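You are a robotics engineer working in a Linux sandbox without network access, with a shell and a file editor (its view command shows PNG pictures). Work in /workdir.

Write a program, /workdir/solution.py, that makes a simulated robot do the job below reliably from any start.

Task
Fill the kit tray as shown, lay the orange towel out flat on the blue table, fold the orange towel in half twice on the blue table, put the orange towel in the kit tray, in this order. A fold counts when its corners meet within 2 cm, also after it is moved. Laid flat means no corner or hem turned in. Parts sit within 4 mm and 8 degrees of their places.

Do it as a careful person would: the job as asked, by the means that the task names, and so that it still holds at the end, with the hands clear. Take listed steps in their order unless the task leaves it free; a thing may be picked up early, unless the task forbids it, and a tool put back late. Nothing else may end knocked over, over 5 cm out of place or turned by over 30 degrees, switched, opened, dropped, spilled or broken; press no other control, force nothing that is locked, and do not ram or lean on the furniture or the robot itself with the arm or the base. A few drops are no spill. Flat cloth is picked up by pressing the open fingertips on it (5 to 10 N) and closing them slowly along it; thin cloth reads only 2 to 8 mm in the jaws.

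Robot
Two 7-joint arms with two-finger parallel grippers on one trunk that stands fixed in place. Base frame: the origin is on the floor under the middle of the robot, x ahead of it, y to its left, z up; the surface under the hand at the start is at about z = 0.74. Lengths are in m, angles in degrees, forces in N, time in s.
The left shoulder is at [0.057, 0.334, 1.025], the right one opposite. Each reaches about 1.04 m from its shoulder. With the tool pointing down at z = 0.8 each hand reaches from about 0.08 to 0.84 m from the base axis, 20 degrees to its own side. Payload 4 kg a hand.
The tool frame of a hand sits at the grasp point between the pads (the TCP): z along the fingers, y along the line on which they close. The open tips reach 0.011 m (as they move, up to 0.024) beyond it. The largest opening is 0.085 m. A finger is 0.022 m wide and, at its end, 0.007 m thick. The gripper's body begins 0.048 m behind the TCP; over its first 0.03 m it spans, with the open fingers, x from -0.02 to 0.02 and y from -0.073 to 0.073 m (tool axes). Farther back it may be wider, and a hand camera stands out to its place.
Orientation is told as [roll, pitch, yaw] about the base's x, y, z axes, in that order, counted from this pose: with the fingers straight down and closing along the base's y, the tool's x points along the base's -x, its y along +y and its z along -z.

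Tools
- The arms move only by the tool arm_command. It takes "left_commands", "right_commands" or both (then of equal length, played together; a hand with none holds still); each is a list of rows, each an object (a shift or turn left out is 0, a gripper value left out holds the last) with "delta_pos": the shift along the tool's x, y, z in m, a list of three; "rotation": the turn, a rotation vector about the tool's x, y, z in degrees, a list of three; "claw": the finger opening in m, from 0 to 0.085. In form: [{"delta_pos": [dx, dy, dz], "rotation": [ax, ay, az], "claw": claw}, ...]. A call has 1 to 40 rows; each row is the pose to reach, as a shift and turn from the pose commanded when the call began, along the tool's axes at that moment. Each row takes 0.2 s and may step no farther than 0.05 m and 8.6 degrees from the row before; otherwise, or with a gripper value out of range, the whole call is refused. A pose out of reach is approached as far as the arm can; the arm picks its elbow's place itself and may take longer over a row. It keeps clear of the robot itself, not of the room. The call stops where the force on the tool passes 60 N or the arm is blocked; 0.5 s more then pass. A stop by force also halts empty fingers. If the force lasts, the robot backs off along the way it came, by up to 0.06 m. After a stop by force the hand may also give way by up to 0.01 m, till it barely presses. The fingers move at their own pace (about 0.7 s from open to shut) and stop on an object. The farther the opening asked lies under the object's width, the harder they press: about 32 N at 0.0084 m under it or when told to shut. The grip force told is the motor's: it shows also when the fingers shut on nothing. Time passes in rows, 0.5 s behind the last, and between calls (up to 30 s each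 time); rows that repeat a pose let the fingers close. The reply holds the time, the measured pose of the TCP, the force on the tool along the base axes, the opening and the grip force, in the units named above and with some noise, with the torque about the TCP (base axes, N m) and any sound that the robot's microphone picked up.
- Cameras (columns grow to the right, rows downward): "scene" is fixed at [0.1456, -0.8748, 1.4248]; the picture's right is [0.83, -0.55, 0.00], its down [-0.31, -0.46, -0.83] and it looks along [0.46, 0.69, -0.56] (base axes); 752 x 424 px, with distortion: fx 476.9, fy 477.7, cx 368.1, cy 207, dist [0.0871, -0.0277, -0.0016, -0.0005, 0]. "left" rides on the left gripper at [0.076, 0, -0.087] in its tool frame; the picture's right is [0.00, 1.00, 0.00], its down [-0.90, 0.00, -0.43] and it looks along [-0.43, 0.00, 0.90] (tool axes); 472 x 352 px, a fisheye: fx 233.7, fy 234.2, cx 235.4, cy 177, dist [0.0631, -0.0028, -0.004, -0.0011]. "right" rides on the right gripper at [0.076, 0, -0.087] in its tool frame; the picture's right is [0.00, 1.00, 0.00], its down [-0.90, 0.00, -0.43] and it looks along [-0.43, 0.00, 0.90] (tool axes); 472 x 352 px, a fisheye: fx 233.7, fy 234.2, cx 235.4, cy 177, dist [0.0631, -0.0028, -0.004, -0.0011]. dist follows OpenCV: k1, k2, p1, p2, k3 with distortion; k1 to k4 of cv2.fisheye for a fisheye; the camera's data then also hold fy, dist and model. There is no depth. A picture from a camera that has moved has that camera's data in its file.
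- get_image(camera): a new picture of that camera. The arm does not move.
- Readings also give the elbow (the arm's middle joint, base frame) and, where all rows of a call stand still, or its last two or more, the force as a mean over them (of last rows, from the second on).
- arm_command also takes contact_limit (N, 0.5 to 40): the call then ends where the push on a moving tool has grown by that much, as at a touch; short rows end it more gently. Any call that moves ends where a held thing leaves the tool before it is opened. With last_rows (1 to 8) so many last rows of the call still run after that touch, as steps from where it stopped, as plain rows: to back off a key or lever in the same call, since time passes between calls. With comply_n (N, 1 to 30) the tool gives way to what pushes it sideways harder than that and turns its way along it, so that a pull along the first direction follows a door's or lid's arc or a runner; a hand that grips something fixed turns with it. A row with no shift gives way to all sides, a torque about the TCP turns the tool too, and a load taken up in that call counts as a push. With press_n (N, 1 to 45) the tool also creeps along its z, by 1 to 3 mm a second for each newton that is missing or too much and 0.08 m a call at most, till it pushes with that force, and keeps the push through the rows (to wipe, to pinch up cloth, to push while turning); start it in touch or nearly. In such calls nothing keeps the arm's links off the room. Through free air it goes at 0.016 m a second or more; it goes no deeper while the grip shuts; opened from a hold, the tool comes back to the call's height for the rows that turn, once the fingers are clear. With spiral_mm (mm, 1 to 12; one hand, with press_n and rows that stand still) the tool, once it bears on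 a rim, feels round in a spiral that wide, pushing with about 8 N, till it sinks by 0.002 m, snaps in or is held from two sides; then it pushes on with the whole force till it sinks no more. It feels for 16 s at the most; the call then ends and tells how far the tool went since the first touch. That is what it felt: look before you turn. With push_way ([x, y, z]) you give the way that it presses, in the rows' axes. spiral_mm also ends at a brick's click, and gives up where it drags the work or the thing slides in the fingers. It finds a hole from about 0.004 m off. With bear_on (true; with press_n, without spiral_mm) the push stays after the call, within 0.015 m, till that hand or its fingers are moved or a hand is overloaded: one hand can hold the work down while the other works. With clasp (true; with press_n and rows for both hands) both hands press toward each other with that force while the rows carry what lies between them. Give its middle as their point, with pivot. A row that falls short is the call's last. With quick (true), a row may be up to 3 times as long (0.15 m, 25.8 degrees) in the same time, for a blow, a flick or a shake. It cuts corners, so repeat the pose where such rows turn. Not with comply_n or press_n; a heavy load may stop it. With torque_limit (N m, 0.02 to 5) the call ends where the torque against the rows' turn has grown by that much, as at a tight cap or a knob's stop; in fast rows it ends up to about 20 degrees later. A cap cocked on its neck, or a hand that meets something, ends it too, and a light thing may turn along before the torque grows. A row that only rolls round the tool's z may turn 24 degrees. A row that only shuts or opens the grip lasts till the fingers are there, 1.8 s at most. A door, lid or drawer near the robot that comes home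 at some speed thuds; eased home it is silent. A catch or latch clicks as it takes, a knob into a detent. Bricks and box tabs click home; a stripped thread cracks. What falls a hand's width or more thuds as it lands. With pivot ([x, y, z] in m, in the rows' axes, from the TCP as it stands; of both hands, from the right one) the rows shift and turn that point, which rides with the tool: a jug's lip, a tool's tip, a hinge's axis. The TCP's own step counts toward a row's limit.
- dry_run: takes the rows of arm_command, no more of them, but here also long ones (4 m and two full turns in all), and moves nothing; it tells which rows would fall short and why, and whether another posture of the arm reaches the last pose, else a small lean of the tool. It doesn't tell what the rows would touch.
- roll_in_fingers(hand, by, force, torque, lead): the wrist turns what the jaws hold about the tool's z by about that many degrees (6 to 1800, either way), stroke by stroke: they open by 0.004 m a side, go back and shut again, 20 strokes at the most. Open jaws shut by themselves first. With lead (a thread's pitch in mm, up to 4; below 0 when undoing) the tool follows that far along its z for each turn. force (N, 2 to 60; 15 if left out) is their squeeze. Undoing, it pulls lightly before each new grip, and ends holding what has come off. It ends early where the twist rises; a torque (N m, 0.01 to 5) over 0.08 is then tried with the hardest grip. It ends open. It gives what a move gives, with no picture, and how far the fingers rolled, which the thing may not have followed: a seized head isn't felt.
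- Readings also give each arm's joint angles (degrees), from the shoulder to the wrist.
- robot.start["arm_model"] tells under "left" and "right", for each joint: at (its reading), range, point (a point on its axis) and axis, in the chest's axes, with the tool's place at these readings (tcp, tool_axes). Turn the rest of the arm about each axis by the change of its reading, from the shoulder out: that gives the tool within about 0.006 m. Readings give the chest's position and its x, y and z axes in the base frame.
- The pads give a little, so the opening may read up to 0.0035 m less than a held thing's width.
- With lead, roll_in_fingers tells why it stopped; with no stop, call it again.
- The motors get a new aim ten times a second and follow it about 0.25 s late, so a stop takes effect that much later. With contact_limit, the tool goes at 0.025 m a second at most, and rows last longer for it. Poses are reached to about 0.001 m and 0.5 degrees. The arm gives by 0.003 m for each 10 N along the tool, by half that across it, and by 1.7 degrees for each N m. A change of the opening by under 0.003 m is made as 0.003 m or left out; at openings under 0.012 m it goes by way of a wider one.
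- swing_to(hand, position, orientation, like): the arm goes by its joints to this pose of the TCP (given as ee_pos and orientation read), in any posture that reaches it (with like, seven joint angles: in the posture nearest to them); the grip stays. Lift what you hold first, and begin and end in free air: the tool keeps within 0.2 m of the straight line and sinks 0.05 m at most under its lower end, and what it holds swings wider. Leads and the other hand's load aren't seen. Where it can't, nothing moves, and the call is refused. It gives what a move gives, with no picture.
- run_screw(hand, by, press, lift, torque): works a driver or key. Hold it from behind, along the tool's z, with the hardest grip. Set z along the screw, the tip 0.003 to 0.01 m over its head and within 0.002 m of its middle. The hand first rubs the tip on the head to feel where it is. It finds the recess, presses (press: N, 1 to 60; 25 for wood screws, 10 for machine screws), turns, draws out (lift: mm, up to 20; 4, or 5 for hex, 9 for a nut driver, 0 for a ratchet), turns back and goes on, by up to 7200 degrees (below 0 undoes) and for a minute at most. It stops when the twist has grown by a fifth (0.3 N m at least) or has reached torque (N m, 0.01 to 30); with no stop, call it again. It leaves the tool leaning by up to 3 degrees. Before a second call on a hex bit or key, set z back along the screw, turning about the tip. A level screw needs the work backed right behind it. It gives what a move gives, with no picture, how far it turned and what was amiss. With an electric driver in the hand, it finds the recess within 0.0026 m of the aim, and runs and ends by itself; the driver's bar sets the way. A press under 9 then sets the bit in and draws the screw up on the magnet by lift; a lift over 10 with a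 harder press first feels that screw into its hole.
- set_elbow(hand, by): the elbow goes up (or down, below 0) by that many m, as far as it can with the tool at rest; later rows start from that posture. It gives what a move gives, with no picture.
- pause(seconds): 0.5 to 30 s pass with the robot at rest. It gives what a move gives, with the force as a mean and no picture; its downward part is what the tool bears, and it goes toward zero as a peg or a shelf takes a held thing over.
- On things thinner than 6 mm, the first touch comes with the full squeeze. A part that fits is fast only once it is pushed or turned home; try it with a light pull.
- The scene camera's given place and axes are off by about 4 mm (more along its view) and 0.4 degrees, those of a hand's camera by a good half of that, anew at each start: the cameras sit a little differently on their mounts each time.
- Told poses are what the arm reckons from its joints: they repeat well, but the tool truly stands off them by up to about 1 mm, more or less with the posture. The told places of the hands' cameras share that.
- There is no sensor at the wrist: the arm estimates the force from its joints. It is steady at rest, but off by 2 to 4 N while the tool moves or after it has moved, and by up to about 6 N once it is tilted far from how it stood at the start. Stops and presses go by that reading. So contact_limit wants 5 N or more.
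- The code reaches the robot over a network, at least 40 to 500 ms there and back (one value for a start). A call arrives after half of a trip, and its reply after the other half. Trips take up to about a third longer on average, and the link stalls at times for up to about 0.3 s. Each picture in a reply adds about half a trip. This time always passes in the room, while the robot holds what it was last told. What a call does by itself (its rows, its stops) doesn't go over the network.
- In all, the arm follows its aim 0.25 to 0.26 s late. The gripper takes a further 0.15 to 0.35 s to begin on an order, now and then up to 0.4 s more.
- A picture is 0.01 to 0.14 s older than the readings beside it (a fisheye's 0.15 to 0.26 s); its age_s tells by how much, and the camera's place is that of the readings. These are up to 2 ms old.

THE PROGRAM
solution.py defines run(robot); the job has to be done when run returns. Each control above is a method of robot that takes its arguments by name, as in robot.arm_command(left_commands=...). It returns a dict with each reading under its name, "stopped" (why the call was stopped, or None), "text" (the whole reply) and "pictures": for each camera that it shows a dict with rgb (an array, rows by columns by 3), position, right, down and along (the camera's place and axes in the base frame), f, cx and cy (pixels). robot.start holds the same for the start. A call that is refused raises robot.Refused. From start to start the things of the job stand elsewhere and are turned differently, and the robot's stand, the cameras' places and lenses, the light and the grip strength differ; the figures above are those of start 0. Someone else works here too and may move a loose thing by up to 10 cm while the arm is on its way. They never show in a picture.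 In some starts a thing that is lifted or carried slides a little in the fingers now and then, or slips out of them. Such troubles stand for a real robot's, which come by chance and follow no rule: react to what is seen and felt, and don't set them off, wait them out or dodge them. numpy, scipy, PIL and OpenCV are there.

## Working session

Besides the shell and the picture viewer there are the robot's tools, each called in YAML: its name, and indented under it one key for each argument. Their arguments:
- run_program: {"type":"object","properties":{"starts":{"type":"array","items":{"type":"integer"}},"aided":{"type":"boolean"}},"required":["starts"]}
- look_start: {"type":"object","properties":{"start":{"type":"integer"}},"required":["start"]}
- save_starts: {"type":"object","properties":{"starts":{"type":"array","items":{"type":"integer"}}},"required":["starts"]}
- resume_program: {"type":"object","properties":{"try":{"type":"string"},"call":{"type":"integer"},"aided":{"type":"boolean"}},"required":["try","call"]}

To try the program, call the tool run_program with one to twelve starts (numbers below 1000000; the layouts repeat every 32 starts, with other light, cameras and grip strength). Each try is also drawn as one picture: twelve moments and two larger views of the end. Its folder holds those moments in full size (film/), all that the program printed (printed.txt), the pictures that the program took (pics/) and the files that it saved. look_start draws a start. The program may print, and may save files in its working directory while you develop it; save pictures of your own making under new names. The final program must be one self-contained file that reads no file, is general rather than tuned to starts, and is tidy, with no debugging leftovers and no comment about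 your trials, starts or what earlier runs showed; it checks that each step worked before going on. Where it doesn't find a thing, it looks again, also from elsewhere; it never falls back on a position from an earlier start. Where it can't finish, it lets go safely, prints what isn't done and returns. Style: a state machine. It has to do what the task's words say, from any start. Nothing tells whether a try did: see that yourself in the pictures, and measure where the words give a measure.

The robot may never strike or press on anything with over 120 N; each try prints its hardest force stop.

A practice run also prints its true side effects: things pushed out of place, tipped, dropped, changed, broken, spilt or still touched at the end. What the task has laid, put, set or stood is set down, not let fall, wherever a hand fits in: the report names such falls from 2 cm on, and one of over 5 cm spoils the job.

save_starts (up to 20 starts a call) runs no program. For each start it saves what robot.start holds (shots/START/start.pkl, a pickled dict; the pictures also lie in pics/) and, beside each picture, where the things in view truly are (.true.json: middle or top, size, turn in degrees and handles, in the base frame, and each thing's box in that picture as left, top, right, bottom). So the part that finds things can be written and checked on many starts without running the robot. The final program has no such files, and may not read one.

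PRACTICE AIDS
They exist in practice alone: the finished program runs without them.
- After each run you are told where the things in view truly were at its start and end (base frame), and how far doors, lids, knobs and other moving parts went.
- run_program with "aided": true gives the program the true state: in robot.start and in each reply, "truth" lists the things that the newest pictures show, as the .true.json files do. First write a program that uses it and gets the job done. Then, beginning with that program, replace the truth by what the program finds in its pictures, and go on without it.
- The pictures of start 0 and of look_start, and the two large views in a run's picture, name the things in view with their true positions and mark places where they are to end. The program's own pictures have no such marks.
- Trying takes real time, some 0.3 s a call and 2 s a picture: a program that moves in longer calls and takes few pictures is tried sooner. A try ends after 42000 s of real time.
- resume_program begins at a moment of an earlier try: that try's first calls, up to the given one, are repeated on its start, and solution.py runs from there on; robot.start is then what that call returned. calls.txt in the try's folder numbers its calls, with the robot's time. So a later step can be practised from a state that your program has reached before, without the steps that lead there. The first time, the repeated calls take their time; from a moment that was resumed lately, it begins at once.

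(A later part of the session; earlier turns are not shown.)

```bash
cd /workdir && cat src/f_job.py
```

```text
# ---------------------------------------------------------------- looking and travelling

TRAVEL_Z = 0.91
THINNEST_CLOTH, DOUBLED_CLOTH = 0.0012, 0.0062  # what one layer and two read at least in the jaws
# Ways to look at a spot, in order of preference: the hand's tilt and the slant of the line of sight.
FROM_ABOVE = ((12, 0), (22, 10), (32, 20), (42, 30), (55, 42))
OBLIQUELY = ((-5, -27), (35, 30), (45, 38), (10, -12), (55, 45))


class Robot(Arms):
    """The arms with their cameras."""

    def __init__(self, robot):
        super().__init__(robot)
        self.mount_error = {}

    def view(self, hand):
        picture = self.robot.get_image(camera=hand)["pictures"][hand]
        view = View(picture, self.pose(hand), np.clip(self.width(hand), 0, OPEN))
        return view.remounted(self.mount_error.get(hand, np.zeros(6)))

    @staticmethod
    def viewpoint(hand, target, height, turn=0.0, ways=FROM_ABOVE):
        """A pose for looking at the target, turned as nearly as can be by that much from the arm's line."""
        for easing, (tilt, slant) in itertools.product((1, 0.7, 0.4, 0), ways):
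            head = azimuth(target - SHOULDER[hand]) + easing * turn
            camera = target + height * (UP - np.tan(np.radians(slant)) * unit(head))
            pose = Pose.of_camera(camera, head, tilt)
            if in_reach(hand, pose):
                return pose
        raise Setback(f"the {hand} hand cannot look there")

    @staticmethod
    def rest_pose(hand):
        bearing = 55 * SIDE[hand]
        return Pose(at_height(SHOULDER[hand] + 0.54 * unit(bearing), 1.04), bearing, 15)

    def route(self, hand, goal):
        """A way over the tops of the things on the table that keeps the wrist away from the shoulder."""
        ends = self.pose(hand).raised_to(TRAVEL_Z), goal.raised_to(TRAVEL_Z)
        closest = min(0.54, *(flat_distance(pose.p, SHOULDER[hand]) for pose in ends))
        knots = [[*pose.p - SHOULDER[hand], wrist_turn(hand, pose), pose.tilt, pose.roll] for pose in ends]
        poses = []
        for x, y, z, turn, tilt, roll in np.linspace(*knots, 5):
            bearing, stretch = azimuth((x, y)), max(np.hypot(x, y), closest)
            poses.append(Pose(SHOULDER[hand] + stretch * unit(bearing) + z * UP, bearing + turn, tilt, roll))
        return [*(within_reach(hand, pose) for pose in poses), goal]

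    def travel(self, goals, claw=None):
        self.move({hand: self.route(hand, goal) for hand, goal in goals.items()}, claw=claw)
        if any(self.is_bent_back(hand) for hand in goals):
            raise Setback("an elbow has swung behind its shoulder")

    def rest(self, *hands):
        """Parks hands out to their own sides, in the plain posture."""
        routes = {hand: self.route(hand, self.rest_pose(hand)) for hand in hands
                  if flat_distance(self.pose(hand).p, self.rest_pose(hand).p) > 0.02}
        stopped = routes and self.follow(routes, claw=OPEN)
        for hand in hands:
            if stopped or self.is_twisted(hand):
                self.unwind(hand, self.rest_pose(hand))

    def make_way_for(self, hand):
        self.rest(*(other for other in HANDS if other != hand))

    def look(self, poses):
        """Pictures from the given pose of each hand."""
        self.travel(poses, claw=OPEN)
        self.stay(poses, [None])
        return [self.view(hand) for hand in poses]

    def look_round(self, hand, target, height, turns, ways=FROM_ABOVE):
        self.make_way_for(hand)
        return [self.look({hand: self.viewpoint(hand, target, height, turn, ways)})[0] for turn in turns]

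    def lower_until_touch(self, hand, depth, step=0.003):
        self.follow({hand: [self.pose(hand).shifted(-depth * UP)]}, step=step, contact_limit=7)

    def pinch(self, pinches, press, least_width=THINNEST_CLOTH):
        """Presses the open fingertips on the cloth and closes them slowly along it."""
        hands = [pinch.hand for pinch in pinches]
        opening = pinches[0].opening
        if not all(pinch.pose for pinch in pinches):
            raise Setback("the towel lies out of reach")
        self.travel({pinch.hand: pinch.pose.shifted(0.025 * UP) for pinch in pinches}, claw=opening)
        self.follow({pinch.hand: [pinch.pose.shifted(0.003 * UP)] for pinch in pinches}, step=0.005, contact_limit=12)
        self.stay(hands, [None] * 4, press_n=press)
        self.work_one_finger({pinch.hand: pinch.inward for pinch in pinches}, opening, 0.0, press_n=press)
        log("GRIP", [self.width(hand) for hand in hands])
        if min(self.width(hand) for hand in hands) < least_width:
            self.release_cloth({pinch.hand: pinch.inward + 180 for pinch in pinches}, 0.04, -0.004)
            raise Setback("the fingers missed a layer of the towel")

    def hands_with_cloth(self):
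        return [hand for hand in HANDS if THINNEST_CLOTH < self.width(hand) < 0.03]

    def carry_cloth(self, paths, step=0.03):
        self.move(paths, step=step)
        if not set(paths) <= set(self.hands_with_cloth()):
            raise Setback("the towel has slipped out")

    def release_cloth(self, outward, sweep, sink=0.0):
        """Opens each hand toward its azimuth, and strokes the cloth out that way with the other finger."""
        self.work_one_finger({hand: way + 180 for hand, way in outward.items()}, 0.004, 0.05)
        ends = {hand: reaching(hand, self.pose(hand).tips() + sweep * unit(way) - sink * UP, self.pose(hand).head)
                for hand, way in outward.items()}
        self.move({hand: [end, end.shifted(0.04 * UP)] for hand, end in ends.items()}, step=0.01)


def nearer_hand(point):
    return min(HANDS, key=lambda hand: flat_distance(point, SHOULDER[hand]))


# ---------------------------------------------------------------- the job

HANGING = 0.365
# Depth on the table and height of the fingertips. The low hem is dragged first, so that it trails.
LAYING_BACK = ((0.3, HANGING), (0.42, HANGING), (0.42, 0.315), (0.32, 0.28), (0.16, 0.265), (0.22, HANGING),
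               *[(0.42, HANGING)] * 3, (0.42, 0.315), (0.32, 0.285), (0.19, 0.17), (0.09, 0.05), (0.05, 0.01))
LAYING_FORTH = ((0.2, HANGING), (-0.05, HANGING), (-0.05, 0.27), (0.1, 0.25), (0.22, 0.15), (0.31, 0.05), (0.355, 0.01))
# Place along the table and height of the fingertips.
TRAILING_PATH = (0.1, 0.45), (0.25, 0.48), (0.25, 0.42), (0.13, 0.37), (-0.17, 0.07), (-0.25, 0.012)
# Distance short of the far hem, height of the fingertips and the left hand's turn.
FIRST_FOLD = (0.18, 0.06, -135), (0.2, 0.18, -100), (0.14, 0.15, -80), (0.08, 0.1, -65), (0.04, 0.05, -52), (0.026, 0.018, -45)
# Distance short of the right edge and height of the fingertips.
SECOND_FOLD = (0.28, 0.045), (0.23, 0.1), (0.17, 0.118), (0.11, 0.1), (0.065, 0.06), (0.05, 0.028)
# The first fold is laid a little to the right, as the second one pushes its inner layers out.
FOLD_SKEW = 0.01
HALF_HAND_GAP, SIDE_GRIP_FROM_CREASE = 0.145, 0.103
TRIES_PER_STEP = 30


class Job:
    """A state machine: each state is a method that returns the next state."""

    def __init__(self, robot):
        self.robot = Robot(robot)
        self.refusal = robot.Refused
        self.checkpoint = self.get_bearings  # the state to go on from after a setback
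        self.tries = 0  # spent on the present step
        self.table = self.tray = self.towel = self.transfer = self.held = None
        self.loose = {}  # the parts outside their pockets, as last seen
        self.filled, self.failed_poses = [], []
        self.by_near_hem, self.area_before, self.stalls = True, 0.0, 0  # of the last tries at spreading the towel
        self.towel_spot = None  # where the last move should have left the towel

    def run(self):
        state = self.get_bearings
        while state:
            log("STATE", state.__name__)
            try:
                state = state()
            except (Setback, self.refusal) as trouble:
                log("SETBACK", trouble)
                self.tries += 1
                state = None if state == self.give_up else self.recover
            if state and self.tries > TRIES_PER_STEP:
                state = self.give_up

    @property
    def variation(self):
        """A small shift that makes each new look a different one."""
        return -0.06 * np.sin(2.0 * self.tries)

    def put_held_part_aside(self):
        robot, grasp = self.robot, self.held
        self.held = None
        if robot.width(grasp.hand) > grasp.span - 0.008:
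            here = robot.pose(grasp.hand)
            terrain = self.terrain(without=grasp.part.kind)
            spots = nearest(terrain.free_spots(0.05), here.p, 30)
            if transfer := plan_set_down(grasp, here.tilt, spots, terrain):
                path = carry_path(grasp, here, transfer.place, terrain, clearance=0.025)
                robot.follow({grasp.hand: path + [transfer.place.shifted(0.025 * UP)]})
            robot.lower_until_touch(grasp.hand, 0.16, step=0.005)
        robot.stay([grasp.hand], [grasp.span + POCKET_PLAY, None])

    def clear_hands(self):
        for hand in HANDS:
            self.robot.follow({hand: [self.robot.pose(hand).raised_to(TRAVEL_Z + 0.02)]})
        self.robot.rest(*HANDS)

    def recover(self):
        """Sets down what is held, clears the hands and looks again."""
        if self.transfer:
            self.failed_poses += [self.transfer.grasp.pose, self.transfer.place]
            self.transfer = None
        if self.held:
            self.put_held_part_aside()
        elif not self.wanted and self.robot.hands_with_cloth():
            return self.trail_towel
        self.clear_hands()
        return self.checkpoint

    def give_up(self):
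        steps = [f"put the {kind.name} into its pocket" for kind in KIT if kind not in self.filled]
        reached = {self.check_first_fold: 1, self.check_second_fold: 1, self.check_stowed: 2}.get(self.checkpoint, 0)
        steps += ["lay the towel out flat", "fold the towel twice", "put the towel into the tray"][reached:]
        print("Not done: " + "; ".join(steps) + ".")
        if self.held:
            self.put_held_part_aside()
        for hand in () if self.wanted else self.robot.hands_with_cloth():
            self.robot.lower_until_touch(hand, self.robot.pose(hand).tips()[2] - TABLE_Z, step=0.005)
            self.robot.stay([hand], [0.05])
        self.clear_hands()

    def finish(self):
        self.clear_hands()
        print("Done: the tray is filled, and the towel lies folded in it.")

    def get_bearings(self):
        """Finds the table and the tray, and calibrates the camera that will work there."""
        robot = self.robot
        poses = {hand: Pose(np.array([0.55 + self.variation, 0.32 * SIDE[hand], 1.1]), 0, 20) for hand in HANDS}
        for hand in HANDS:
            robot.unwind(hand, poses[hand])
        views = robot.look(poses)
        self.table = find_table(views)
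        self.tray = find_tray(self.table, views)
        if not self.tray:
            raise Setback("the tray is not in sight")
        hand = nearer_hand(self.tray.origin)
        views = robot.look_round(hand, at_height(self.tray.origin, Tray.INSERT_Z), 0.23, (-80, 0, 80))
        robot.mount_error[hand] = calibrate(self.tray, views)
        self.see_tray([view.remounted(robot.mount_error[hand]) for view in views])
        return self.survey

    # ------------------------------------------------------------ filling the tray

    @property
    def wanted(self):
        """The next part on the card."""
        return next((kind for kind in KIT if kind not in self.filled), None)

    def terrain(self, without=None):
        parts = [seated(kind, self.tray) for kind in self.filled]
        parts += [part for kind, part in self.loose.items() if kind is not without]
        return Terrain(self.table, self.tray, parts, [self.towel.outline] if self.wanted else [], self.failed_poses)

    def see_tray(self, views):
        """Follows the tray, which is light and shifts. Returns whether it was seen."""
        tray, share = max((fit_tray(self.tray, view) for view in views), key=lambda fit: fit[1])
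        tray = tray if share > 0.45 else find_tray(self.table, views)
        self.tray = tray or self.tray
        check_tray(self, share)
        return tray is not None

    def survey(self):
        """Looks over the whole table."""
        robot, table = self.robot, self.table
        self.checkpoint, shift = self.survey, self.variation
        targets = {"left": table.point(0.22 + shift, table.left_end - 0.18 + shift),
                   "right": self.tray.point(-0.1 + shift, 0.0)}
        views = robot.look({hand: robot.viewpoint(hand, targets[hand], 0.44) for hand in HANDS})
        farther_in = targets["left"] - 0.27 * unit(table.ahead + 90)
        views += robot.look({"left": robot.viewpoint("left", farther_in, 0.44, turn=20)})
        self.see_tray(views)
        self.towel = Towel(table, views)
        for kind in KIT:
            if kind not in self.filled and (part := find_part(kind, views, table, self.tray)):
                self.loose[kind] = part
                check_part(self, part, "survey")
            elif kind is self.wanted:
                raise Setback(f"the {kind.name} is not in sight")
        return self.choose_move

    def choose_move(self):
        """Looks closely at the next part, and ticks it off or plans its next move."""
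        kind, rough = self.wanted, self.loose[self.wanted].middle
        views = self.robot.look_round(nearer_hand(rough), at_height(rough, 0.77), 0.25, (-45, 45), OBLIQUELY)
        part = find_part(kind, views, self.table, self.tray)
        if not part:
            raise Setback(f"the {kind.name} is not where it was")
        self.loose[kind] = part
        check_part(self, part, "close" + " SEATED" * part.is_seated)
        if part.is_seated:
            self.filled.append(self.loose.pop(kind).kind)
            self.tries, self.transfer, self.failed_poses = 0, None, []
            return self.survey if self.wanted else self.inspect_towel
        self.tries += 1
        self.transfer = plan_transfer(part, self.tray, self.terrain(without=kind))
        if not self.transfer:
            return self.nudge_part
        log("PLAN", self.transfer.grasp.hand, self.transfer.grasp.pose, self.transfer.place, self.transfer.cost, self.transfer.into_pocket)
        return self.pick_part

    def nudge_part(self):
        robot, kind = self.robot, self.wanted
        nudge = plan_nudge(self.loose[kind], self.terrain(without=kind))
        if not nudge:
            raise Setback(f"no hand gets at the {kind.name}")
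        hand, start = nudge.grasp.hand, nudge.grasp.pose
        robot.make_way_for(hand)
        robot.travel({hand: start.shifted(0.012 * UP)}, claw=NUDGE_OPENING)
        robot.lower_until_touch(hand, 0.03)
        stroke = [robot.pose(hand).shifted(nudge.place.p - start.p)] * 3
        robot.follow({hand: stroke}, step=0.002, press_n=6, push_way=(-UP @ start.axes).tolist())
        return self.choose_move

    def pick_part(self):
        robot, grasp = self.robot, self.transfer.grasp
        hand, kind = grasp.hand, self.wanted
        robot.make_way_for(hand)
        lift = UP * (grasp.part.points[:, 2].max() + 0.04 - grasp.pose.p[2])
        robot.travel({hand: grasp.pose.shifted(lift)}, claw=grasp.span + 0.03)
        robot.stay([hand], [None])
        match = Match(kind, robot.view(hand), self.tray)
        part = refine(grasp.part, [match], step=0.002)
        check_part(self, part, "again q%.2f" % match.quality(part))
        if match.quality(part) < 0.1 or flat_distance(part.middle, grasp.part.middle) > 0.012:
            raise Setback(f"the {kind.name} has moved")
        turn = Rotation.from_matrix(part.axes @ grasp.part.axes.T)
        pose = Pose(part.middle + turn.apply(grasp.pose.p - grasp.part.middle),
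                    grasp.pose.head + turn.as_rotvec(degrees=True)[2], grasp.pose.tilt)
        robot.move({hand: [pose.shifted(lift - 0.008 * UP)] * 2}, claw=grasp.opening)
        robot.move({hand: [pose]}, step=0.01, contact_limit=12)
        pose = robot.pose(hand)
        centring = pose.axes[:, 1] * ((pose.p - part.middle) @ pose.axes[:, 1])
        self.held = Grasp(hand, pose, part.moved(*centring))
        robot.stay([hand], [grasp.span + 0.004, grasp.span - 0.010, None])
        if not grasp.is_held_at(robot.width(hand)):
            raise Setback(f"the fingers did not close on the {kind.name}")
        return self.carry_part

    def check_hold(self):
        if not self.held.is_held_at(self.robot.width(self.held.hand)):
            raise Setback(f"the {self.wanted.name} has slipped out")

    def carry_part(self):
        robot, grasp, place = self.robot, self.held, self.transfer.place
        path = carry_path(grasp, grasp.pose, place, self.terrain(without=self.wanted))
        log("CARRY", len(path), np.round([p.p[2] - grasp.pose.p[2] for p in path[::3]], 3))
        robot.move({grasp.hand: path}, step=0.025)
        self.check_hold()
        return self.insert_part if self.transfer.into_pocket else self.set_part_down

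    def let_part_go(self):
        """Opens the fingers as far as the neighbours allow, and draws them up."""
        self.check_hold()
        robot, grasp, terrain = self.robot, self.held, self.terrain(without=self.wanted)
        pose = robot.pose(grasp.hand)
        roomy = (play for play in (0.02, 0.012, 0.007)
                 if terrain.overlap(pose.p + hand_points(grasp.span + play) @ pose.axes.T, 0.002) < 0.003)
        robot.stay([grasp.hand], [grasp.span + next(roomy, POCKET_PLAY), None])
        self.loose[self.wanted], self.held = grasp.carried_to(pose), None
        robot.move({grasp.hand: [robot.pose(grasp.hand).raised_to(TRAVEL_Z)]}, step=0.025)

    def set_part_down(self):
        hand = self.held.hand
        self.robot.move({hand: [self.transfer.place.shifted(0.013 * UP)]}, step=0.015)
        self.robot.lower_until_touch(hand, 0.025)
        self.let_part_go()
        return self.choose_move

    def insert_part(self):
        """Lowers the part into its pocket, feeling round for it if it lands on the rim."""
        robot, grasp, kind = self.robot, self.held, self.wanted
        hand, before = grasp.hand, self.tray
        depth = Tray.INSERT_Z - Tray.SEAT_Z
        robot.stay([hand], [None])
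        self.see_tray([robot.view(hand)])
        check_part(self, grasp.carried_to(robot.pose(hand)), "held")
        if flat_distance(before.pocket(kind), self.tray.pocket(kind)) > 0.015:
            raise Setback("the tray has moved")
        planned = self.transfer.place
        place = grasp.setting_on(self.tray.pocket(kind), planned.head + self.tray.ahead - before.ahead, planned.tilt)

        def left_to_go():
            log("DEPTH %.1f" % (1e3 * (robot.pose(hand).p[2] - place.p[2])))
            return robot.pose(hand).p[2] - place.p[2]

        above = place.shifted((depth + 0.015) * UP)
        robot.move({hand: [above.raised_to(robot.pose(hand).p[2]), above]}, step=0.015)
        robot.follow({hand: [above.shifted(-0.003 * UP), place.shifted(-0.006 * UP)]}, step=0.003, contact_limit=7)
        self.check_hold()
        if abs(left_to_go() - depth) < 0.007:
            robot.stay([hand], [None, None], press_n=10, spiral_mm=6, push_way=(-UP @ place.axes).tolist())
        if left_to_go() > depth - 0.007:
            raise Setback(f"the {kind.name} does not go into its pocket")
        self.let_part_go()
        return self.choose_move

    # ------------------------------------------------------------ the towel

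    @property
    def lane(self):
        """Where along the table the towel is laid: before the robot, but clear of the tray and the card."""
        return max(0.0, self.table.coordinates(self.tray.origin)[1] + 0.44)

    def see_towel(self, target, height, layers):
        views = self.robot.look_round(nearer_hand(self.tray.origin), target, height, (10, -45))
        self.towel = Towel(self.table, views, TABLE_Z + layers * LAYER / 2)
        self.towel_spot = self.towel.box.mean(0)
        check_towel(self, layers)
        return views

    def inspect_towel(self):
        self.checkpoint = self.inspect_towel
        self.see_tray(self.see_towel(self.table.point(0.19, self.lane + self.variation / 2), 0.45, layers=1))
        return self.fold_once if self.towel.is_flat else self.pick_towel_up

    def take_one_layer(self, pinches):
        robot = self.robot
        self.tries += 1
        self.checkpoint = self.inspect_towel
        robot.pinch(pinches, press=7 if pinches[0].slope else 5)
        again = [pinch.on_top() for pinch in pinches if pinch.slope and robot.width(pinch.hand) > DOUBLED_CLOTH]
        if again and all(pinch.pose for pinch in again):
            robot.release_cloth({pinch.hand: pinch.inward + 180 for pinch in again}, 0.0)
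            robot.pinch(again, press=5)
        robot.carry_cloth({pinch.hand: [robot.pose(pinch.hand).shifted(0.08 * UP)] for pinch in pinches})

    def pick_towel_up(self):
        """Takes the towel by the ends of a hem; where that has not helped, by the opposite hem, then by one corner."""
        gain = (self.towel.area - self.area_before) / (TOWEL_SIDE ** 2 - self.area_before)
        self.area_before = max(self.area_before, min(self.towel.area, 0.97 * TOWEL_SIDE ** 2))
        self.stalls = 0 if gain > 0.2 else self.stalls + 1
        sides = {0: (True, False), 1: (not self.by_near_hem,)}.get(self.stalls, ())
        if hem := plan_hem(self.towel, self.terrain(), sides):
            pinches, self.by_near_hem = hem
            self.take_one_layer(pinches)
            return self.spread_towel
        pinch = plan_single_pinch(self.towel, self.terrain())
        self.robot.make_way_for(pinch.hand)
        self.take_one_layer([pinch])
        return self.trail_towel

    def undo_first_fold(self):
        far_right, far_left = self.towel.outermost[2:]
        self.by_near_hem, self.area_before = False, 0.0
        self.take_one_layer([Pinch.of_corner(*choice).on_top() for choice in zip(HANDS, (far_left, far_right))])
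        return self.spread_towel

    def undo_both_folds(self):
        self.take_one_layer([Pinch.of_middle("right", self.towel)])
        return self.trail_towel

    def spread_towel(self):
        """Lets the towel hang, draws its hem taut, and lays it down with that hem last."""
        robot, table = self.robot, self.table
        stations, turn = (LAYING_BACK, 45) if self.by_near_hem else (LAYING_FORTH, -45)

        def paths(half_gap, stations):
            return {hand: [reaching(hand, table.point(depth, self.lane + side * half_gap, TABLE_Z + height),
                                    table.ahead + side * turn) for depth, height in stations]
                    for hand, side in SIDE.items()}

        robot.carry_cloth(paths(0.125, stations[:2]))
        robot.follow({hand: [robot.pose(hand).shifted(0.022 * side * unit(table.ahead + 90))]
                      for hand, side in SIDE.items()}, step=0.002, contact_limit=5)
        half_gap = flat_distance(*(robot.pose(hand).tips() for hand in HANDS)) / 2
        log("GAP %.3f" % half_gap, robot.width("left"), robot.width("right"))
        robot.carry_cloth(paths(half_gap, stations[2:]))
        robot.release_cloth({hand: table.ahead + side * (turn + 90) for hand, side in SIDE.items()}, 0.04, 0.005)
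        return self.inspect_towel

    def trail_towel(self):
        """Lets the towel hang from one hand and draws it out along the table, which brings a hem to light."""
        robot, table = self.robot, self.table
        self.checkpoint, self.area_before = self.inspect_towel, 0.0
        hand, *others = robot.hands_with_cloth()
        if others:
            robot.stay(others, [0.05])
        here = robot.pose(hand)
        robot.carry_cloth({hand: [reaching(hand, here.tips() + 0.05 * UP, here.head)]})
        robot.make_way_for(hand)
        side = SIDE[hand]
        robot.carry_cloth({hand: [reaching(hand, table.point(0.2, self.lane + 0.03 + side * along, TABLE_Z + height),
                                           table.ahead) for along, height in TRAILING_PATH]})
        robot.release_cloth({hand: table.ahead - 90 * side}, 0.04)
        return self.inspect_towel

    def glance(self, hand, layers, find, expected):
        """Where a corner or an edge of the towel lies by now, as a hand sees it in mid-fold."""
        self.robot.stay([hand], [None])
        seen = find(Towel(self.table, [self.robot.view(hand)], TABLE_Z + layers * LAYER / 2), expected)
        check_glance(self, hand, layers, seen, expected)
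        return seen if flat_distance(seen, expected) < 0.1 / layers else expected

    def fold_once(self):
        """Lifts the near corners, which draws the far hem into easy reach, and lays them on its corners."""
        robot, ahead = self.robot, unit(self.table.ahead)
        near_left, near_right, far_right, far_left = self.towel.outermost
        robot.pinch([Pinch(hand, corner.point, corner.inward, wrap(corner.inward - 90 * SIDE[hand]))
                     for hand, corner in zip(HANDS, (near_left, near_right))], press=7)

        def paths(left, right, stations):
            hem = Frame((left + right) / 2, azimuth(left - right) - 90)
            return {hand: [reaching(hand, hem.point(-short, side * HALF_HAND_GAP - FOLD_SKEW, TABLE_Z + height),
                                    hem.ahead + side * turn) for short, height, turn in stations]
                    for hand, side in SIDE.items()}

        ends = [corner.point - 0.155 * ahead for corner in (far_left, far_right)]
        robot.carry_cloth(paths(*ends, FIRST_FOLD[:-2]))
        ends = [self.glance(hand, 1, Towel.corner_near, end) for hand, end in zip(HANDS, ends)]
        robot.carry_cloth(paths(*ends, FIRST_FOLD[-2:]), step=0.02)
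        robot.release_cloth({hand: robot.pose(hand).head + 90 * side for hand, side in SIDE.items()}, 0.05, 0.007)
        self.towel_spot = np.mean(ends, axis=0) - TOWEL_SIDE / 4 * ahead
        return self.check_first_fold

    def check_first_fold(self):
        self.checkpoint = self.check_first_fold
        self.see_towel(self.towel_spot, 0.33, layers=2)
        return self.fold_again if self.towel.is_folded_once else self.undo_first_fold

    def fold_again(self):
        """Takes both layers at the left edge and lays them on the right one."""
        robot, hand = self.robot, "left"
        crease = [corner.point for corner in self.towel.outermost[:2]]
        rightward = azimuth(crease[1] - crease[0])
        start, end = (self.towel.edge_near(point + SIDE_GRIP_FROM_CREASE * unit(rightward + 90)) for point in crease)
        pinch = Pinch(hand, start, rightward, rightward + 90, opening=0.056, gap=0.008, slope=9)
        robot.make_way_for(hand)
        robot.pinch([pinch], press=10, least_width=DOUBLED_CLOTH)

        def path(edge, stations):
            return {hand: [reaching(hand, edge - short * unit(rightward) + height * UP, pinch.head)
                           for short, height in stations]}

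        robot.carry_cloth(path(end, SECOND_FOLD[:-2]), step=0.02)
        shift = (self.glance(hand, 3, Towel.edge_near, end) - end) @ unit(rightward)
        robot.carry_cloth(path(end + shift * unit(rightward), SECOND_FOLD[-2:]), step=0.02)
        robot.release_cloth({hand: rightward}, 0.045, 0.003)
        self.towel_spot = self.towel_spot + TOWEL_SIDE / 4 * unit(rightward)
        return self.check_second_fold

    def check_second_fold(self):
        self.checkpoint = self.check_second_fold
        self.see_towel(self.towel_spot, 0.28, layers=4)
        return self.stow_towel if self.towel.is_folded_twice else self.undo_both_folds

    def stow_towel(self):
        """Takes the towel by its four corners, and lays it into the tray with these last."""
        robot, hand, box = self.robot, "right", self.towel.box
        if not self.see_tray(robot.look_round(hand, self.tray.point(-0.08, self.variation), 0.3, (0,))):
            raise Setback("the tray is not in sight")
        inward = azimuth(box[0] - box[1]) + 45
        pinch = Pinch(hand, self.towel.outermost[2].point, inward, inward - 90, opening=0.082, gap=0.004, slope=8)
        robot.pinch([pinch], press=12, least_width=0.008)
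        tips = robot.pose(hand).tips()
        last = 0.01 - flat_distance(tips, box.mean(0))

        def over_diagonal(along, height):
            return self.tray.bed_middle + along * unit(self.tray.ahead + 45) + height * UP

        lifted = reaching(hand, tips + 0.12 * unit(inward) + 0.25 * UP, pinch.head)
        hanging = reaching(hand, over_diagonal(last + 0.165, 0.26), self.tray.ahead - 45)
        robot.carry_cloth({hand: [lifted, hanging, hanging]}, step=0.018)
        self.see_tray([robot.view(hand)])
        head = self.tray.ahead - 45
        stations = (last + 0.163, 0.26), (last + 0.163, 0.185), (last, 0.029)
        robot.carry_cloth({hand: [reaching(hand, over_diagonal(*station), head) for station in stations]}, step=0.018)
        robot.work_one_finger({hand: head + 90}, 0.012, pinch.opening)
        robot.move({hand: [robot.pose(hand).shifted(0.08 * UP)]}, step=0.02)
        return self.check_stowed

    def check_stowed(self):
        self.checkpoint = self.check_stowed
        self.see_tray(self.see_towel(self.tray.bed_middle, 0.28, layers=5))
        is_stowed = self.towel.is_folded_twice and self.tray.bed_holds(self.towel.outline)
        return self.finish if is_stowed else self.undo_both_folds


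def run(robot):
    try: Trial(Spy(robot)).run()
    except Exception: log(__import__('traceback').format_exc())
```

run_program:
  starts: [54,55,56,57,58,59,60,61,62,63,49,65]
  aided: true

```text
start 54: the program ran to its end; ended at 669 s after 299 calls; force stops 0; side effects: none; picture: runs/050_start54/film.png
truly, at the start (base frame, m): gloss bottle middle [0.564, 0.503, 0.798], turned 42.0 degrees; rain repellent bottle middle [0.431, 0.039, 0.783], turned -162.0 degrees; scent vial middle [0.722, 0.331, 0.773], turned 173.0 degrees; wax pot middle [0.441, 0.295, 0.764], turned 84.0 degrees; applicator block middle [0.435, 0.13, 0.766], turned 73.0 degrees; orange towel middle [0.661, 0.164, 0.759], its own corners [[0.724, 0.226, 0.743], [0.72, 0.072, 0.743], [0.623, 0.039, 0.743], [0.618, 0.335, 0.743]], 36% lying open; blue table top [0.744, -0.06, 0.74], turned -90.0 degrees; kit tray top [0.545, -0.395, 0.744], turned -90.0 degrees
truly, at the end (base frame, m): gloss bottle middle [0.709, -0.304, 0.806], turned -20.0 degrees; rain repellent bottle middle [0.707, -0.354, 0.791], turned 61.0 degrees; scent vial middle [0.706, -0.395, 0.781], turned -5.0 degrees; wax pot middle [0.704, -0.446, 0.772], turned -37.0 degrees; applicator block middle [0.704, -0.501, 0.774], turned -92.0 degrees; orange towel middle [0.56, -0.391, 0.755], its own corners [[0.481, -0.462, 0.768], [0.484, -0.47, 0.747], [0.472, -0.467, 0.749], [0.471, -0.463, 0.764]], 27% lying open; blue table top [0.744, -0.06, 0.74], turned -90.0 degrees; kit tray top [0.549, -0.397, 0.744], turned -92.0 degrees; wheel nut middle [0.49, -1.0, 0.755], turned -90.0 degrees; folded t-shirt middle [0.615, 0.928, 0.769], turned -89.0 degrees; folded t-shirt middle [0.611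, 0.918, 0.749], turned -91.0 degrees; wheel nut middle [0.585, -0.99, 0.755], turned -90.0 degrees
Done: the tray is filled, and the towel lies folded in it.

start 55: the program ran to its end; ended at 686 s after 318 calls; force stops 0; side effects: none; picture: runs/050_start55/film.png
truly, at the start (base frame, m): gloss bottle middle [0.514, 0.444, 0.798], turned 134.0 degrees; rain repellent bottle middle [0.441, 0.14, 0.783], turned 80.0 degrees; scent vial middle [0.749, 0.282, 0.773], turned 19.0 degrees; wax pot middle [0.445, 0.034, 0.764], turned -64.0 degrees; applicator block middle [0.513, 0.298, 0.766], turned 84.0 degrees; orange towel middle [0.616, 0.044, 0.76], its own corners [[0.663, 0.132, 0.743], [0.714, -0.007, 0.745], [0.637, -0.095, 0.76], [0.492, 0.169, 0.743]], 36% lying open; blue table top [0.744, -0.11, 0.74], turned -90.0 degrees; kit tray top [0.545, -0.445, 0.744], turned -90.0 degrees
truly, at the end (base frame, m): gloss bottle middle [0.701, -0.347, 0.806], turned 74.0 degrees; rain repellent bottle middle [0.702, -0.396, 0.791], turned -55.0 degrees; scent vial middle [0.702, -0.438, 0.781], turned -146.0 degrees; wax pot middle [0.701, -0.489, 0.772], turned -169.0 degrees; applicator block middle [0.702, -0.545, 0.774], turned -90.0 degrees; orange towel middle [0.554, -0.438, 0.755], its own corners [[0.481, -0.516, 0.766], [0.485, -0.521, 0.747], [0.472, -0.517, 0.747], [0.47, -0.516, 0.755]], 26% lying open; blue table top [0.744, -0.11, 0.74], turned -90.0 degrees; kit tray top [0.545, -0.445, 0.744], turned -90.0 degrees; folded t-shirt middle [0.615, 0.878, 0.769], turned -89.0 degrees; folded t-shirt middle [0.611, 0.868, 0.749], turned -91.0 degrees; wheel nut middle [0.49, -1.05, 0.755], turned -90.0 degrees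; wheel nut middle [0.585, -1.04, 0.755], turned -90.0 degrees
Done: the tray is filled, and the towel lies folded in it.

start 56: the program ran to its end; ended at 803 s after 358 calls; force stops 0; side effects: none; picture: runs/050_start56/film.png
truly, at the start (base frame, m): gloss bottle middle [0.407, 0.291, 0.798], turned 96.0 degrees; rain repellent bottle middle [0.626, 0.417, 0.783], turned 86.0 degrees; scent vial middle [0.423, 0.41, 0.773], turned -96.0 degrees; wax pot middle [0.444, 0.22, 0.764], turned -79.0 degrees; applicator block middle [0.731, 0.197, 0.766], turned 101.0 degrees; orange towel middle [0.668, 0.114, 0.759], its own corners [[0.709, 0.177, 0.743], [0.752, 0.041, 0.743], [0.653, -0.019, 0.743], [0.564, 0.273, 0.743]], 39% lying open; blue table top [0.744, -0.11, 0.74], turned -90.0 degrees; kit tray top [0.545, -0.445, 0.744], turned -90.0 degrees; kit tray middle [0.58, -0.445, 0.756], turned -90.0 degrees
truly, at the end (base frame, m): gloss bottle middle [0.705, -0.354, 0.806], turned 35.0 degrees; rain repellent bottle middle [0.702, -0.403, 0.791], turned -87.0 degrees; scent vial middle [0.701, -0.444, 0.781], turned -65.0 degrees; wax pot middle [0.701, -0.495, 0.772], turned 153.0 degrees; applicator block middle [0.7, -0.552, 0.774], turned -92.0 degrees; orange towel middle [0.555, -0.438, 0.755], its own corners [[0.489, -0.523, 0.766], [0.486, -0.526, 0.747], [0.479, -0.52, 0.751], [0.471, -0.516, 0.757]], 27% lying open; blue table top [0.744, -0.11, 0.74], turned -90.0 degrees; kit tray top [0.545, -0.448, 0.744], turned -92.0 degrees; folded t-shirt middle [0.615, 0.878, 0.769], turned -89.0 degrees; folded t-shirt middle [0.611, 0.868, 0.749], turned -91.0 degrees; wheel nut middle [0.49, -1.05, 0.755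], turned -90.0 degrees; wheel nut middle [0.585, -1.04, 0.755], turned -90.0 degrees
Done: the tray is filled, and the towel lies folded in it.

start 57: the program ran to its end; ended at 727 s after 299 calls; force stops 0; side effects: none; picture: runs/050_start57/film.png
truly, at the start (base frame, m): gloss bottle middle [0.427, 0.054, 0.798], turned 81.0 degrees; rain repellent bottle middle [0.698, 0.248, 0.783], turned 53.0 degrees; scent vial middle [0.5, 0.331, 0.773], turned 112.0 degrees; wax pot middle [0.461, 0.197, 0.764], turned -92.0 degrees; applicator block middle [0.625, 0.281, 0.766], turned 77.0 degrees; orange towel middle [0.609, 0.004, 0.76], its own corners [[0.646, 0.087, 0.745], [0.71, -0.039, 0.747], [0.64, -0.121, 0.743], [0.486, 0.13, 0.743]], 35% lying open; blue table top [0.744, -0.16, 0.74], turned -90.0 degrees; kit tray top [0.545, -0.495, 0.744], turned -90.0 degrees; kit tray middle [0.58, -0.495, 0.756], turned -90.0 degrees
truly, at the end (base frame, m): gloss bottle middle [0.701, -0.399, 0.806], turned 36.0 degrees; rain repellent bottle middle [0.701, -0.448, 0.791], turned -91.0 degrees; scent vial middle [0.702, -0.488, 0.781], turned 141.0 degrees; wax pot middle [0.701, -0.54, 0.772], turned 148.0 degrees; applicator block middle [0.702, -0.595, 0.774], turned -90.0 degrees; orange towel middle [0.553, -0.485, 0.756], its own corners [[0.484, -0.569, 0.766], [0.489, -0.573, 0.747], [0.474, -0.569, 0.748], [0.472, -0.564, 0.756]], 26% lying open; blue table top [0.744, -0.16, 0.74], turned -90.0 degrees; kit tray top [0.544, -0.496, 0.744], turned -90.0 degrees; folded t-shirt middle [0.615, 0.828, 0.769], turned -89.0 degrees; folded t-shirt middle [0.611, 0.818, 0.749], turned -91.0 degrees; wheel nut middle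 [0.49, -1.1, 0.755], turned -90.0 degrees
Done: the tray is filled, and the towel lies folded in it.

start 58: the program ran to its end; ended at 721 s after 319 calls; force stops 0; side effects: none; picture: runs/050_start58/film.png
truly, at the start (base frame, m): gloss bottle middle [0.648, 0.336, 0.798], turned 19.0 degrees; rain repellent bottle middle [0.733, 0.221, 0.783], turned -126.0 degrees; scent vial middle [0.492, 0.215, 0.773], turned -178.0 degrees; wax pot middle [0.548, 0.293, 0.764], turned 170.0 degrees; applicator block middle [0.718, 0.338, 0.766], turned 46.0 degrees; orange towel middle [0.739, 0.081, 0.759], its own corners [[0.779, 0.163, 0.743], [0.833, 0.027, 0.749], [0.762, -0.043, 0.743], [0.625, 0.218, 0.743]], 35% lying open; blue table top [0.844, -0.11, 0.74], turned -90.0 degrees; kit tray top [0.645, -0.445, 0.744], turned -90.0 degrees
truly, at the end (base frame, m): gloss bottle middle [0.808, -0.349, 0.806], turned -26.0 degrees; rain repellent bottle middle [0.809, -0.396, 0.791], turned -128.0 degrees; scent vial middle [0.809, -0.437, 0.781], turned -177.0 degrees; wax pot middle [0.81, -0.489, 0.772], turned 65.0 degrees; applicator block middle [0.809, -0.546, 0.774], turned 91.0 degrees; orange towel middle [0.663, -0.436, 0.757], its own corners [[0.597, -0.519, 0.762], [0.604, -0.513, 0.747], [0.585, -0.52, 0.747], [0.581, -0.521, 0.759]], 27% lying open; blue table top [0.844, -0.11, 0.74], turned -90.0 degrees; kit tray top [0.652, -0.447, 0.744], turned -89.0 degrees; folded t-shirt middle [0.715, 0.878, 0.769], turned -89.0 degrees; folded t-shirt middle [0.711, 0.868, 0.749], turned -91.0 degrees
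Done: the tray is filled, and the towel lies folded in it.

start 59: the program ran to its end; ended at 724 s after 317 calls; force stops 0; side effects: none; picture: runs/050_start59/film.png
truly, at the start (base frame, m): gloss bottle middle [0.526, 0.003, 0.798], turned -28.0 degrees; rain repellent bottle middle [0.54, 0.327, 0.783], turned -66.0 degrees; scent vial middle [0.693, 0.419, 0.773], turned 64.0 degrees; wax pot middle [0.636, 0.338, 0.764], turned -131.0 degrees; applicator block middle [0.468, 0.2, 0.766], turned -153.0 degrees; orange towel middle [0.683, 0.106, 0.76], its own corners [[0.719, 0.189, 0.743], [0.781, 0.057, 0.747], [0.699, -0.025, 0.743], [0.564, 0.206, 0.743]], 34% lying open; blue table top [0.794, -0.06, 0.74], turned -90.0 degrees; kit tray top [0.595, -0.395, 0.744], turned -90.0 degrees
truly, at the end (base frame, m): gloss bottle middle [0.754, -0.298, 0.806], turned -59.0 degrees; rain repellent bottle middle [0.754, -0.346, 0.791], turned -51.0 degrees; scent vial middle [0.754, -0.386, 0.781], turned 57.0 degrees; wax pot middle [0.754, -0.44, 0.772], turned 101.0 degrees; applicator block middle [0.753, -0.496, 0.774], turned 90.0 degrees; orange towel middle [0.61, -0.39, 0.756], its own corners [[0.534, -0.461, 0.767], [0.538, -0.462, 0.747], [0.526, -0.469, 0.747], [0.524, -0.467, 0.754]], 26% lying open; blue table top [0.794, -0.06, 0.74], turned -90.0 degrees; kit tray top [0.596, -0.395, 0.744], turned -90.0 degrees; wheel nut middle [0.54, -1.0, 0.755], turned -90.0 degrees; folded t-shirt middle [0.665, 0.928, 0.769], turned -89.0 degrees; folded t-shirt middle [0.661, 0.918, 0.749], turned -91.0 degrees; wheel nut middle [0.635, -0.99, 0.755], turned -90.0 degrees
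Done: the tray is filled, and the towel lies folded in it.

start 60: the program ran to its end; ended at 820 s after 358 calls; force stops 0; side effects: none; picture: runs/050_start60/film.png
truly, at the start (base frame, m): gloss bottle middle [0.461, 0.426, 0.798], turned 125.0 degrees; rain repellent bottle middle [0.447, 0.243, 0.783], turned -98.0 degrees; scent vial middle [0.53, 0.344, 0.773], turned 124.0 degrees; wax pot middle [0.439, 0.157, 0.764], turned -13.0 degrees; applicator block middle [0.824, 0.368, 0.766], turned 116.0 degrees; orange towel middle [0.633, 0.089, 0.76], its own corners [[0.681, 0.133, 0.743], [0.698, -0.002, 0.748], [0.614, -0.042, 0.757], [0.573, 0.249, 0.743]], 34% lying open; blue table top [0.744, -0.11, 0.74], turned -90.0 degrees; kit tray top [0.545, -0.445, 0.744], turned -90.0 degrees; kit tray middle [0.58, -0.445, 0.756], turned -90.0 degrees
truly, at the end (base frame, m): gloss bottle middle [0.702, -0.349, 0.806], turned 65.0 degrees; rain repellent bottle middle [0.702, -0.395, 0.791], turned 113.0 degrees; scent vial middle [0.702, -0.438, 0.781], turned -106.0 degrees; wax pot middle [0.702, -0.489, 0.772], turned -117.0 degrees; applicator block middle [0.701, -0.545, 0.774], turned -90.0 degrees; orange towel middle [0.562, -0.433, 0.757], its own corners [[0.484, -0.502, 0.771], [0.491, -0.502, 0.747], [0.479, -0.511, 0.747], [0.473, -0.52, 0.749]], 27% lying open; blue table top [0.744, -0.11, 0.74], turned -90.0 degrees; kit tray top [0.545, -0.445, 0.744], turned -90.0 degrees; folded t-shirt middle [0.615, 0.878, 0.769], turned -89.0 degrees; folded t-shirt middle [0.611, 0.868, 0.749], turned -91.0 degrees; wheel nut middle [0.49, -1.05, 0.755], turned -90.0 degrees; wheel nut middle [0.585, -1.04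, 0.755], turned -90.0 degrees
Done: the tray is filled, and the towel lies folded in it.

start 61: the program ran to its end; ended at 802 s after 375 calls; force stops 0; side effects: none; picture: runs/050_start61/film.png
truly, at the start (base frame, m): gloss bottle middle [0.516, 0.237, 0.798], turned -63.0 degrees; rain repellent bottle middle [0.785, 0.267, 0.783], turned 2.0 degrees; scent vial middle [0.703, 0.244, 0.773], turned -43.0 degrees; wax pot middle [0.489, 0.338, 0.764], turned -160.0 degrees; applicator block middle [0.426, 0.124, 0.766], turned 84.0 degrees; orange towel middle [0.612, 0.015, 0.759], its own corners [[0.654, 0.09, 0.743], [0.7, -0.051, 0.747], [0.602, -0.12, 0.743], [0.517, 0.12, 0.743]], 35% lying open; blue table top [0.744, -0.16, 0.74], turned -90.0 degrees; kit tray top [0.545, -0.495, 0.744], turned -90.0 degrees; kit tray middle [0.58, -0.495, 0.756], turned -90.0 degrees
truly, at the end (base frame, m): gloss bottle middle [0.706, -0.394, 0.806], turned -107.0 degrees; rain repellent bottle middle [0.705, -0.443, 0.791], turned -168.0 degrees; scent vial middle [0.706, -0.483, 0.781], turned -18.0 degrees; wax pot middle [0.705, -0.535, 0.772], turned 86.0 degrees; applicator block middle [0.704, -0.59, 0.774], turned -90.0 degrees; orange towel middle [0.557, -0.477, 0.755], its own corners [[0.494, -0.559, 0.768], [0.491, -0.564, 0.747], [0.479, -0.565, 0.749], [0.477, -0.56, 0.757]], 26% lying open; blue table top [0.744, -0.16, 0.74], turned -90.0 degrees; kit tray top [0.548, -0.491, 0.744], turned -90.0 degrees; folded t-shirt middle [0.615, 0.828, 0.769], turned -89.0 degrees; folded t-shirt middle [0.611, 0.818, 0.749], turned -91.0 degrees; wheel nut middle [0.49, -1.1, 0.755], turned -90.0 degrees
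Done: the tray is filled, and the towel lies folded in it.

start 62: the program ran to its end; ended at 672 s after 316 calls; force stops 0; side effects: none; picture: runs/050_start62/film.png
truly, at the start (base frame, m): gloss bottle middle [0.481, 0.415, 0.798], turned -141.0 degrees; rain repellent bottle middle [0.749, 0.392, 0.783], turned 88.0 degrees; scent vial middle [0.486, 0.116, 0.773], turned -105.0 degrees; wax pot middle [0.693, 0.278, 0.764], turned 45.0 degrees; applicator block middle [0.472, 0.219, 0.766], turned -138.0 degrees; orange towel middle [0.66, 0.089, 0.76], its own corners [[0.702, 0.175, 0.743], [0.758, 0.038, 0.744], [0.669, -0.053, 0.756], [0.548, 0.218, 0.743]], 35% lying open; blue table top [0.794, -0.06, 0.74], turned -90.0 degrees; kit tray top [0.595, -0.395, 0.744], turned -90.0 degrees
truly, at the end (base frame, m): gloss bottle middle [0.752, -0.297, 0.806], turned 158.0 degrees; rain repellent bottle middle [0.753, -0.344, 0.791], turned 94.0 degrees; scent vial middle [0.754, -0.385, 0.781], turned -73.0 degrees; wax pot middle [0.753, -0.437, 0.772], turned -83.0 degrees; applicator block middle [0.753, -0.494, 0.774], turned 90.0 degrees; orange towel middle [0.607, -0.389, 0.755], its own corners [[0.533, -0.463, 0.767], [0.539, -0.475, 0.747], [0.524, -0.471, 0.747], [0.52, -0.468, 0.754]], 26% lying open; blue table top [0.794, -0.06, 0.74], turned -90.0 degrees; kit tray top [0.596, -0.394, 0.744], turned -90.0 degrees; wheel nut middle [0.54, -1.0, 0.755], turned -90.0 degrees; folded t-shirt middle [0.665, 0.928, 0.769], turned -89.0 degrees; folded t-shirt middle [0.661, 0.918, 0.749], turned -91.0 degrees; wheel nut middle [0.635, -0.99, 0.755], turned -90.0 degrees
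Done: the tray is filled, and the towel lies folded in it.

start 63: the program ran to its end; ended at 806 s after 336 calls; force stops 0; side effects: none; picture: runs/050_start63/film.png
truly, at the start (base frame, m): gloss bottle middle [0.482, 0.274, 0.798], turned -113.0 degrees; rain repellent bottle middle [0.544, 0.25, 0.783], turned -94.0 degrees; scent vial middle [0.67, 0.206, 0.773], turned 12.0 degrees; wax pot middle [0.44, 0.11, 0.764], turned -68.0 degrees; applicator block middle [0.566, 0.393, 0.766], turned 18.0 degrees; orange towel middle [0.643, -0.006, 0.76], its own corners [[0.689, 0.038, 0.743], [0.708, -0.099, 0.745], [0.626, -0.136, 0.757], [0.574, 0.157, 0.743]], 35% lying open; blue table top [0.744, -0.16, 0.74], turned -90.0 degrees; kit tray top [0.545, -0.495, 0.744], turned -90.0 degrees; kit tray middle [0.58, -0.495, 0.756], turned -90.0 degrees
truly, at the end (base frame, m): gloss bottle middle [0.704, -0.397, 0.806], turned -173.0 degrees; rain repellent bottle middle [0.704, -0.444, 0.791], turned -50.0 degrees; scent vial middle [0.703, -0.486, 0.781], turned -122.0 degrees; wax pot middle [0.703, -0.538, 0.772], turned -173.0 degrees; applicator block middle [0.704, -0.594, 0.774], turned -90.0 degrees; orange towel middle [0.557, -0.485, 0.756], its own corners [[0.489, -0.572, 0.767], [0.491, -0.57, 0.747], [0.476, -0.567, 0.749], [0.476, -0.566, 0.757]], 26% lying open; blue table top [0.744, -0.16, 0.74], turned -90.0 degrees; kit tray top [0.546, -0.494, 0.744], turned -90.0 degrees; folded t-shirt middle [0.615, 0.828, 0.769], turned -89.0 degrees; folded t-shirt middle [0.611, 0.818, 0.749], turned -91.0 degrees; wheel nut middle [0.49, -1.1, 0.755], turned -90.0 degrees
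Done: the tray is filled, and the towel lies folded in it.

start 49: the program ran to its end; ended at 663 s after 302 calls; force stops 0; side effects: none; picture: runs/050_start49/film.png
truly, at the start (base frame, m): gloss bottle middle [0.651, 0.308, 0.798], turned -83.0 degrees; rain repellent bottle middle [0.529, 0.196, 0.783], turned 178.0 degrees; scent vial middle [0.717, 0.123, 0.773], turned -160.0 degrees; wax pot middle [0.503, 0.105, 0.764], turned -97.0 degrees; applicator block middle [0.739, 0.393, 0.766], turned -135.0 degrees; orange towel middle [0.706, -0.001, 0.76], its own corners [[0.722, 0.058, 0.743], [0.811, -0.032, 0.748], [0.75, -0.125, 0.743], [0.57, 0.11, 0.743]], 35% lying open; blue table top [0.794, -0.16, 0.74], turned -90.0 degrees; kit tray top [0.595, -0.495, 0.744], turned -90.0 degrees; kit tray middle [0.63, -0.495, 0.756], turned -90.0 degrees
truly, at the end (base frame, m): gloss bottle middle [0.752, -0.396, 0.806], turned -127.0 degrees; rain repellent bottle middle [0.753, -0.445, 0.791], turned -167.0 degrees; scent vial middle [0.753, -0.487, 0.781], turned -129.0 degrees; wax pot middle [0.754, -0.539, 0.772], turned 158.0 degrees; applicator block middle [0.754, -0.595, 0.774], turned 90.0 degrees; orange towel middle [0.605, -0.486, 0.756], its own corners [[0.535, -0.57, 0.766], [0.537, -0.571, 0.747], [0.524, -0.569, 0.749], [0.523, -0.565, 0.757]], 26% lying open; blue table top [0.794, -0.16, 0.74], turned -90.0 degrees; kit tray top [0.596, -0.495, 0.744], turned -90.0 degrees; folded t-shirt middle [0.665, 0.828, 0.769], turned -89.0 degrees; folded t-shirt middle [0.661, 0.818, 0.749], turned -91.0 degrees
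Done: the tray is filled, and the towel lies folded in it.

start 65: the program ran to its end; ended at 640 s after 299 calls; force stops 0; side effects: none; picture: runs/050_start65/film.png
truly, at the start (base frame, m): gloss bottle middle [0.679, 0.176, 0.798], turned -85.0 degrees; rain repellent bottle middle [0.47, 0.203, 0.783], turned 141.0 degrees; scent vial middle [0.654, 0.234, 0.773], turned 0.0 degrees; wax pot middle [0.427, 0.044, 0.764], turned -146.0 degrees; applicator block middle [0.468, 0.277, 0.766], turned 45.0 degrees; orange towel middle [0.589, 0.009, 0.759], its own corners [[0.638, 0.081, 0.744], [0.676, -0.061, 0.744], [0.561, -0.133, 0.752], [0.501, 0.169, 0.743]], 37% lying open; blue table top [0.744, -0.16, 0.74], turned -90.0 degrees; kit tray top [0.545, -0.495, 0.744], turned -90.0 degrees; kit tray middle [0.58, -0.495, 0.756], turned -90.0 degrees
truly, at the end (base frame, m): gloss bottle middle [0.702, -0.401, 0.806], turned -147.0 degrees; rain repellent bottle middle [0.701, -0.449, 0.791], turned 6.0 degrees; scent vial middle [0.701, -0.489, 0.781], turned -154.0 degrees; wax pot middle [0.701, -0.542, 0.772], turned 139.0 degrees; applicator block middle [0.702, -0.596, 0.774], turned -90.0 degrees; orange towel middle [0.556, -0.487, 0.756], its own corners [[0.491, -0.571, 0.766], [0.488, -0.577, 0.747], [0.479, -0.573, 0.75], [0.476, -0.562, 0.765]], 26% lying open; blue table top [0.744, -0.16, 0.74], turned -90.0 degrees; kit tray top [0.545, -0.496, 0.744], turned -90.0 degrees; folded t-shirt middle [0.615, 0.828, 0.769], turned -89.0 degrees; folded t-shirt middle [0.611, 0.818, 0.749], turned -91.0 degrees; wheel nut middle [0.49, -1.1, 0.755], turned -90.0 degrees
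Done: the tray is filled, and the towel lies folded in it.
```

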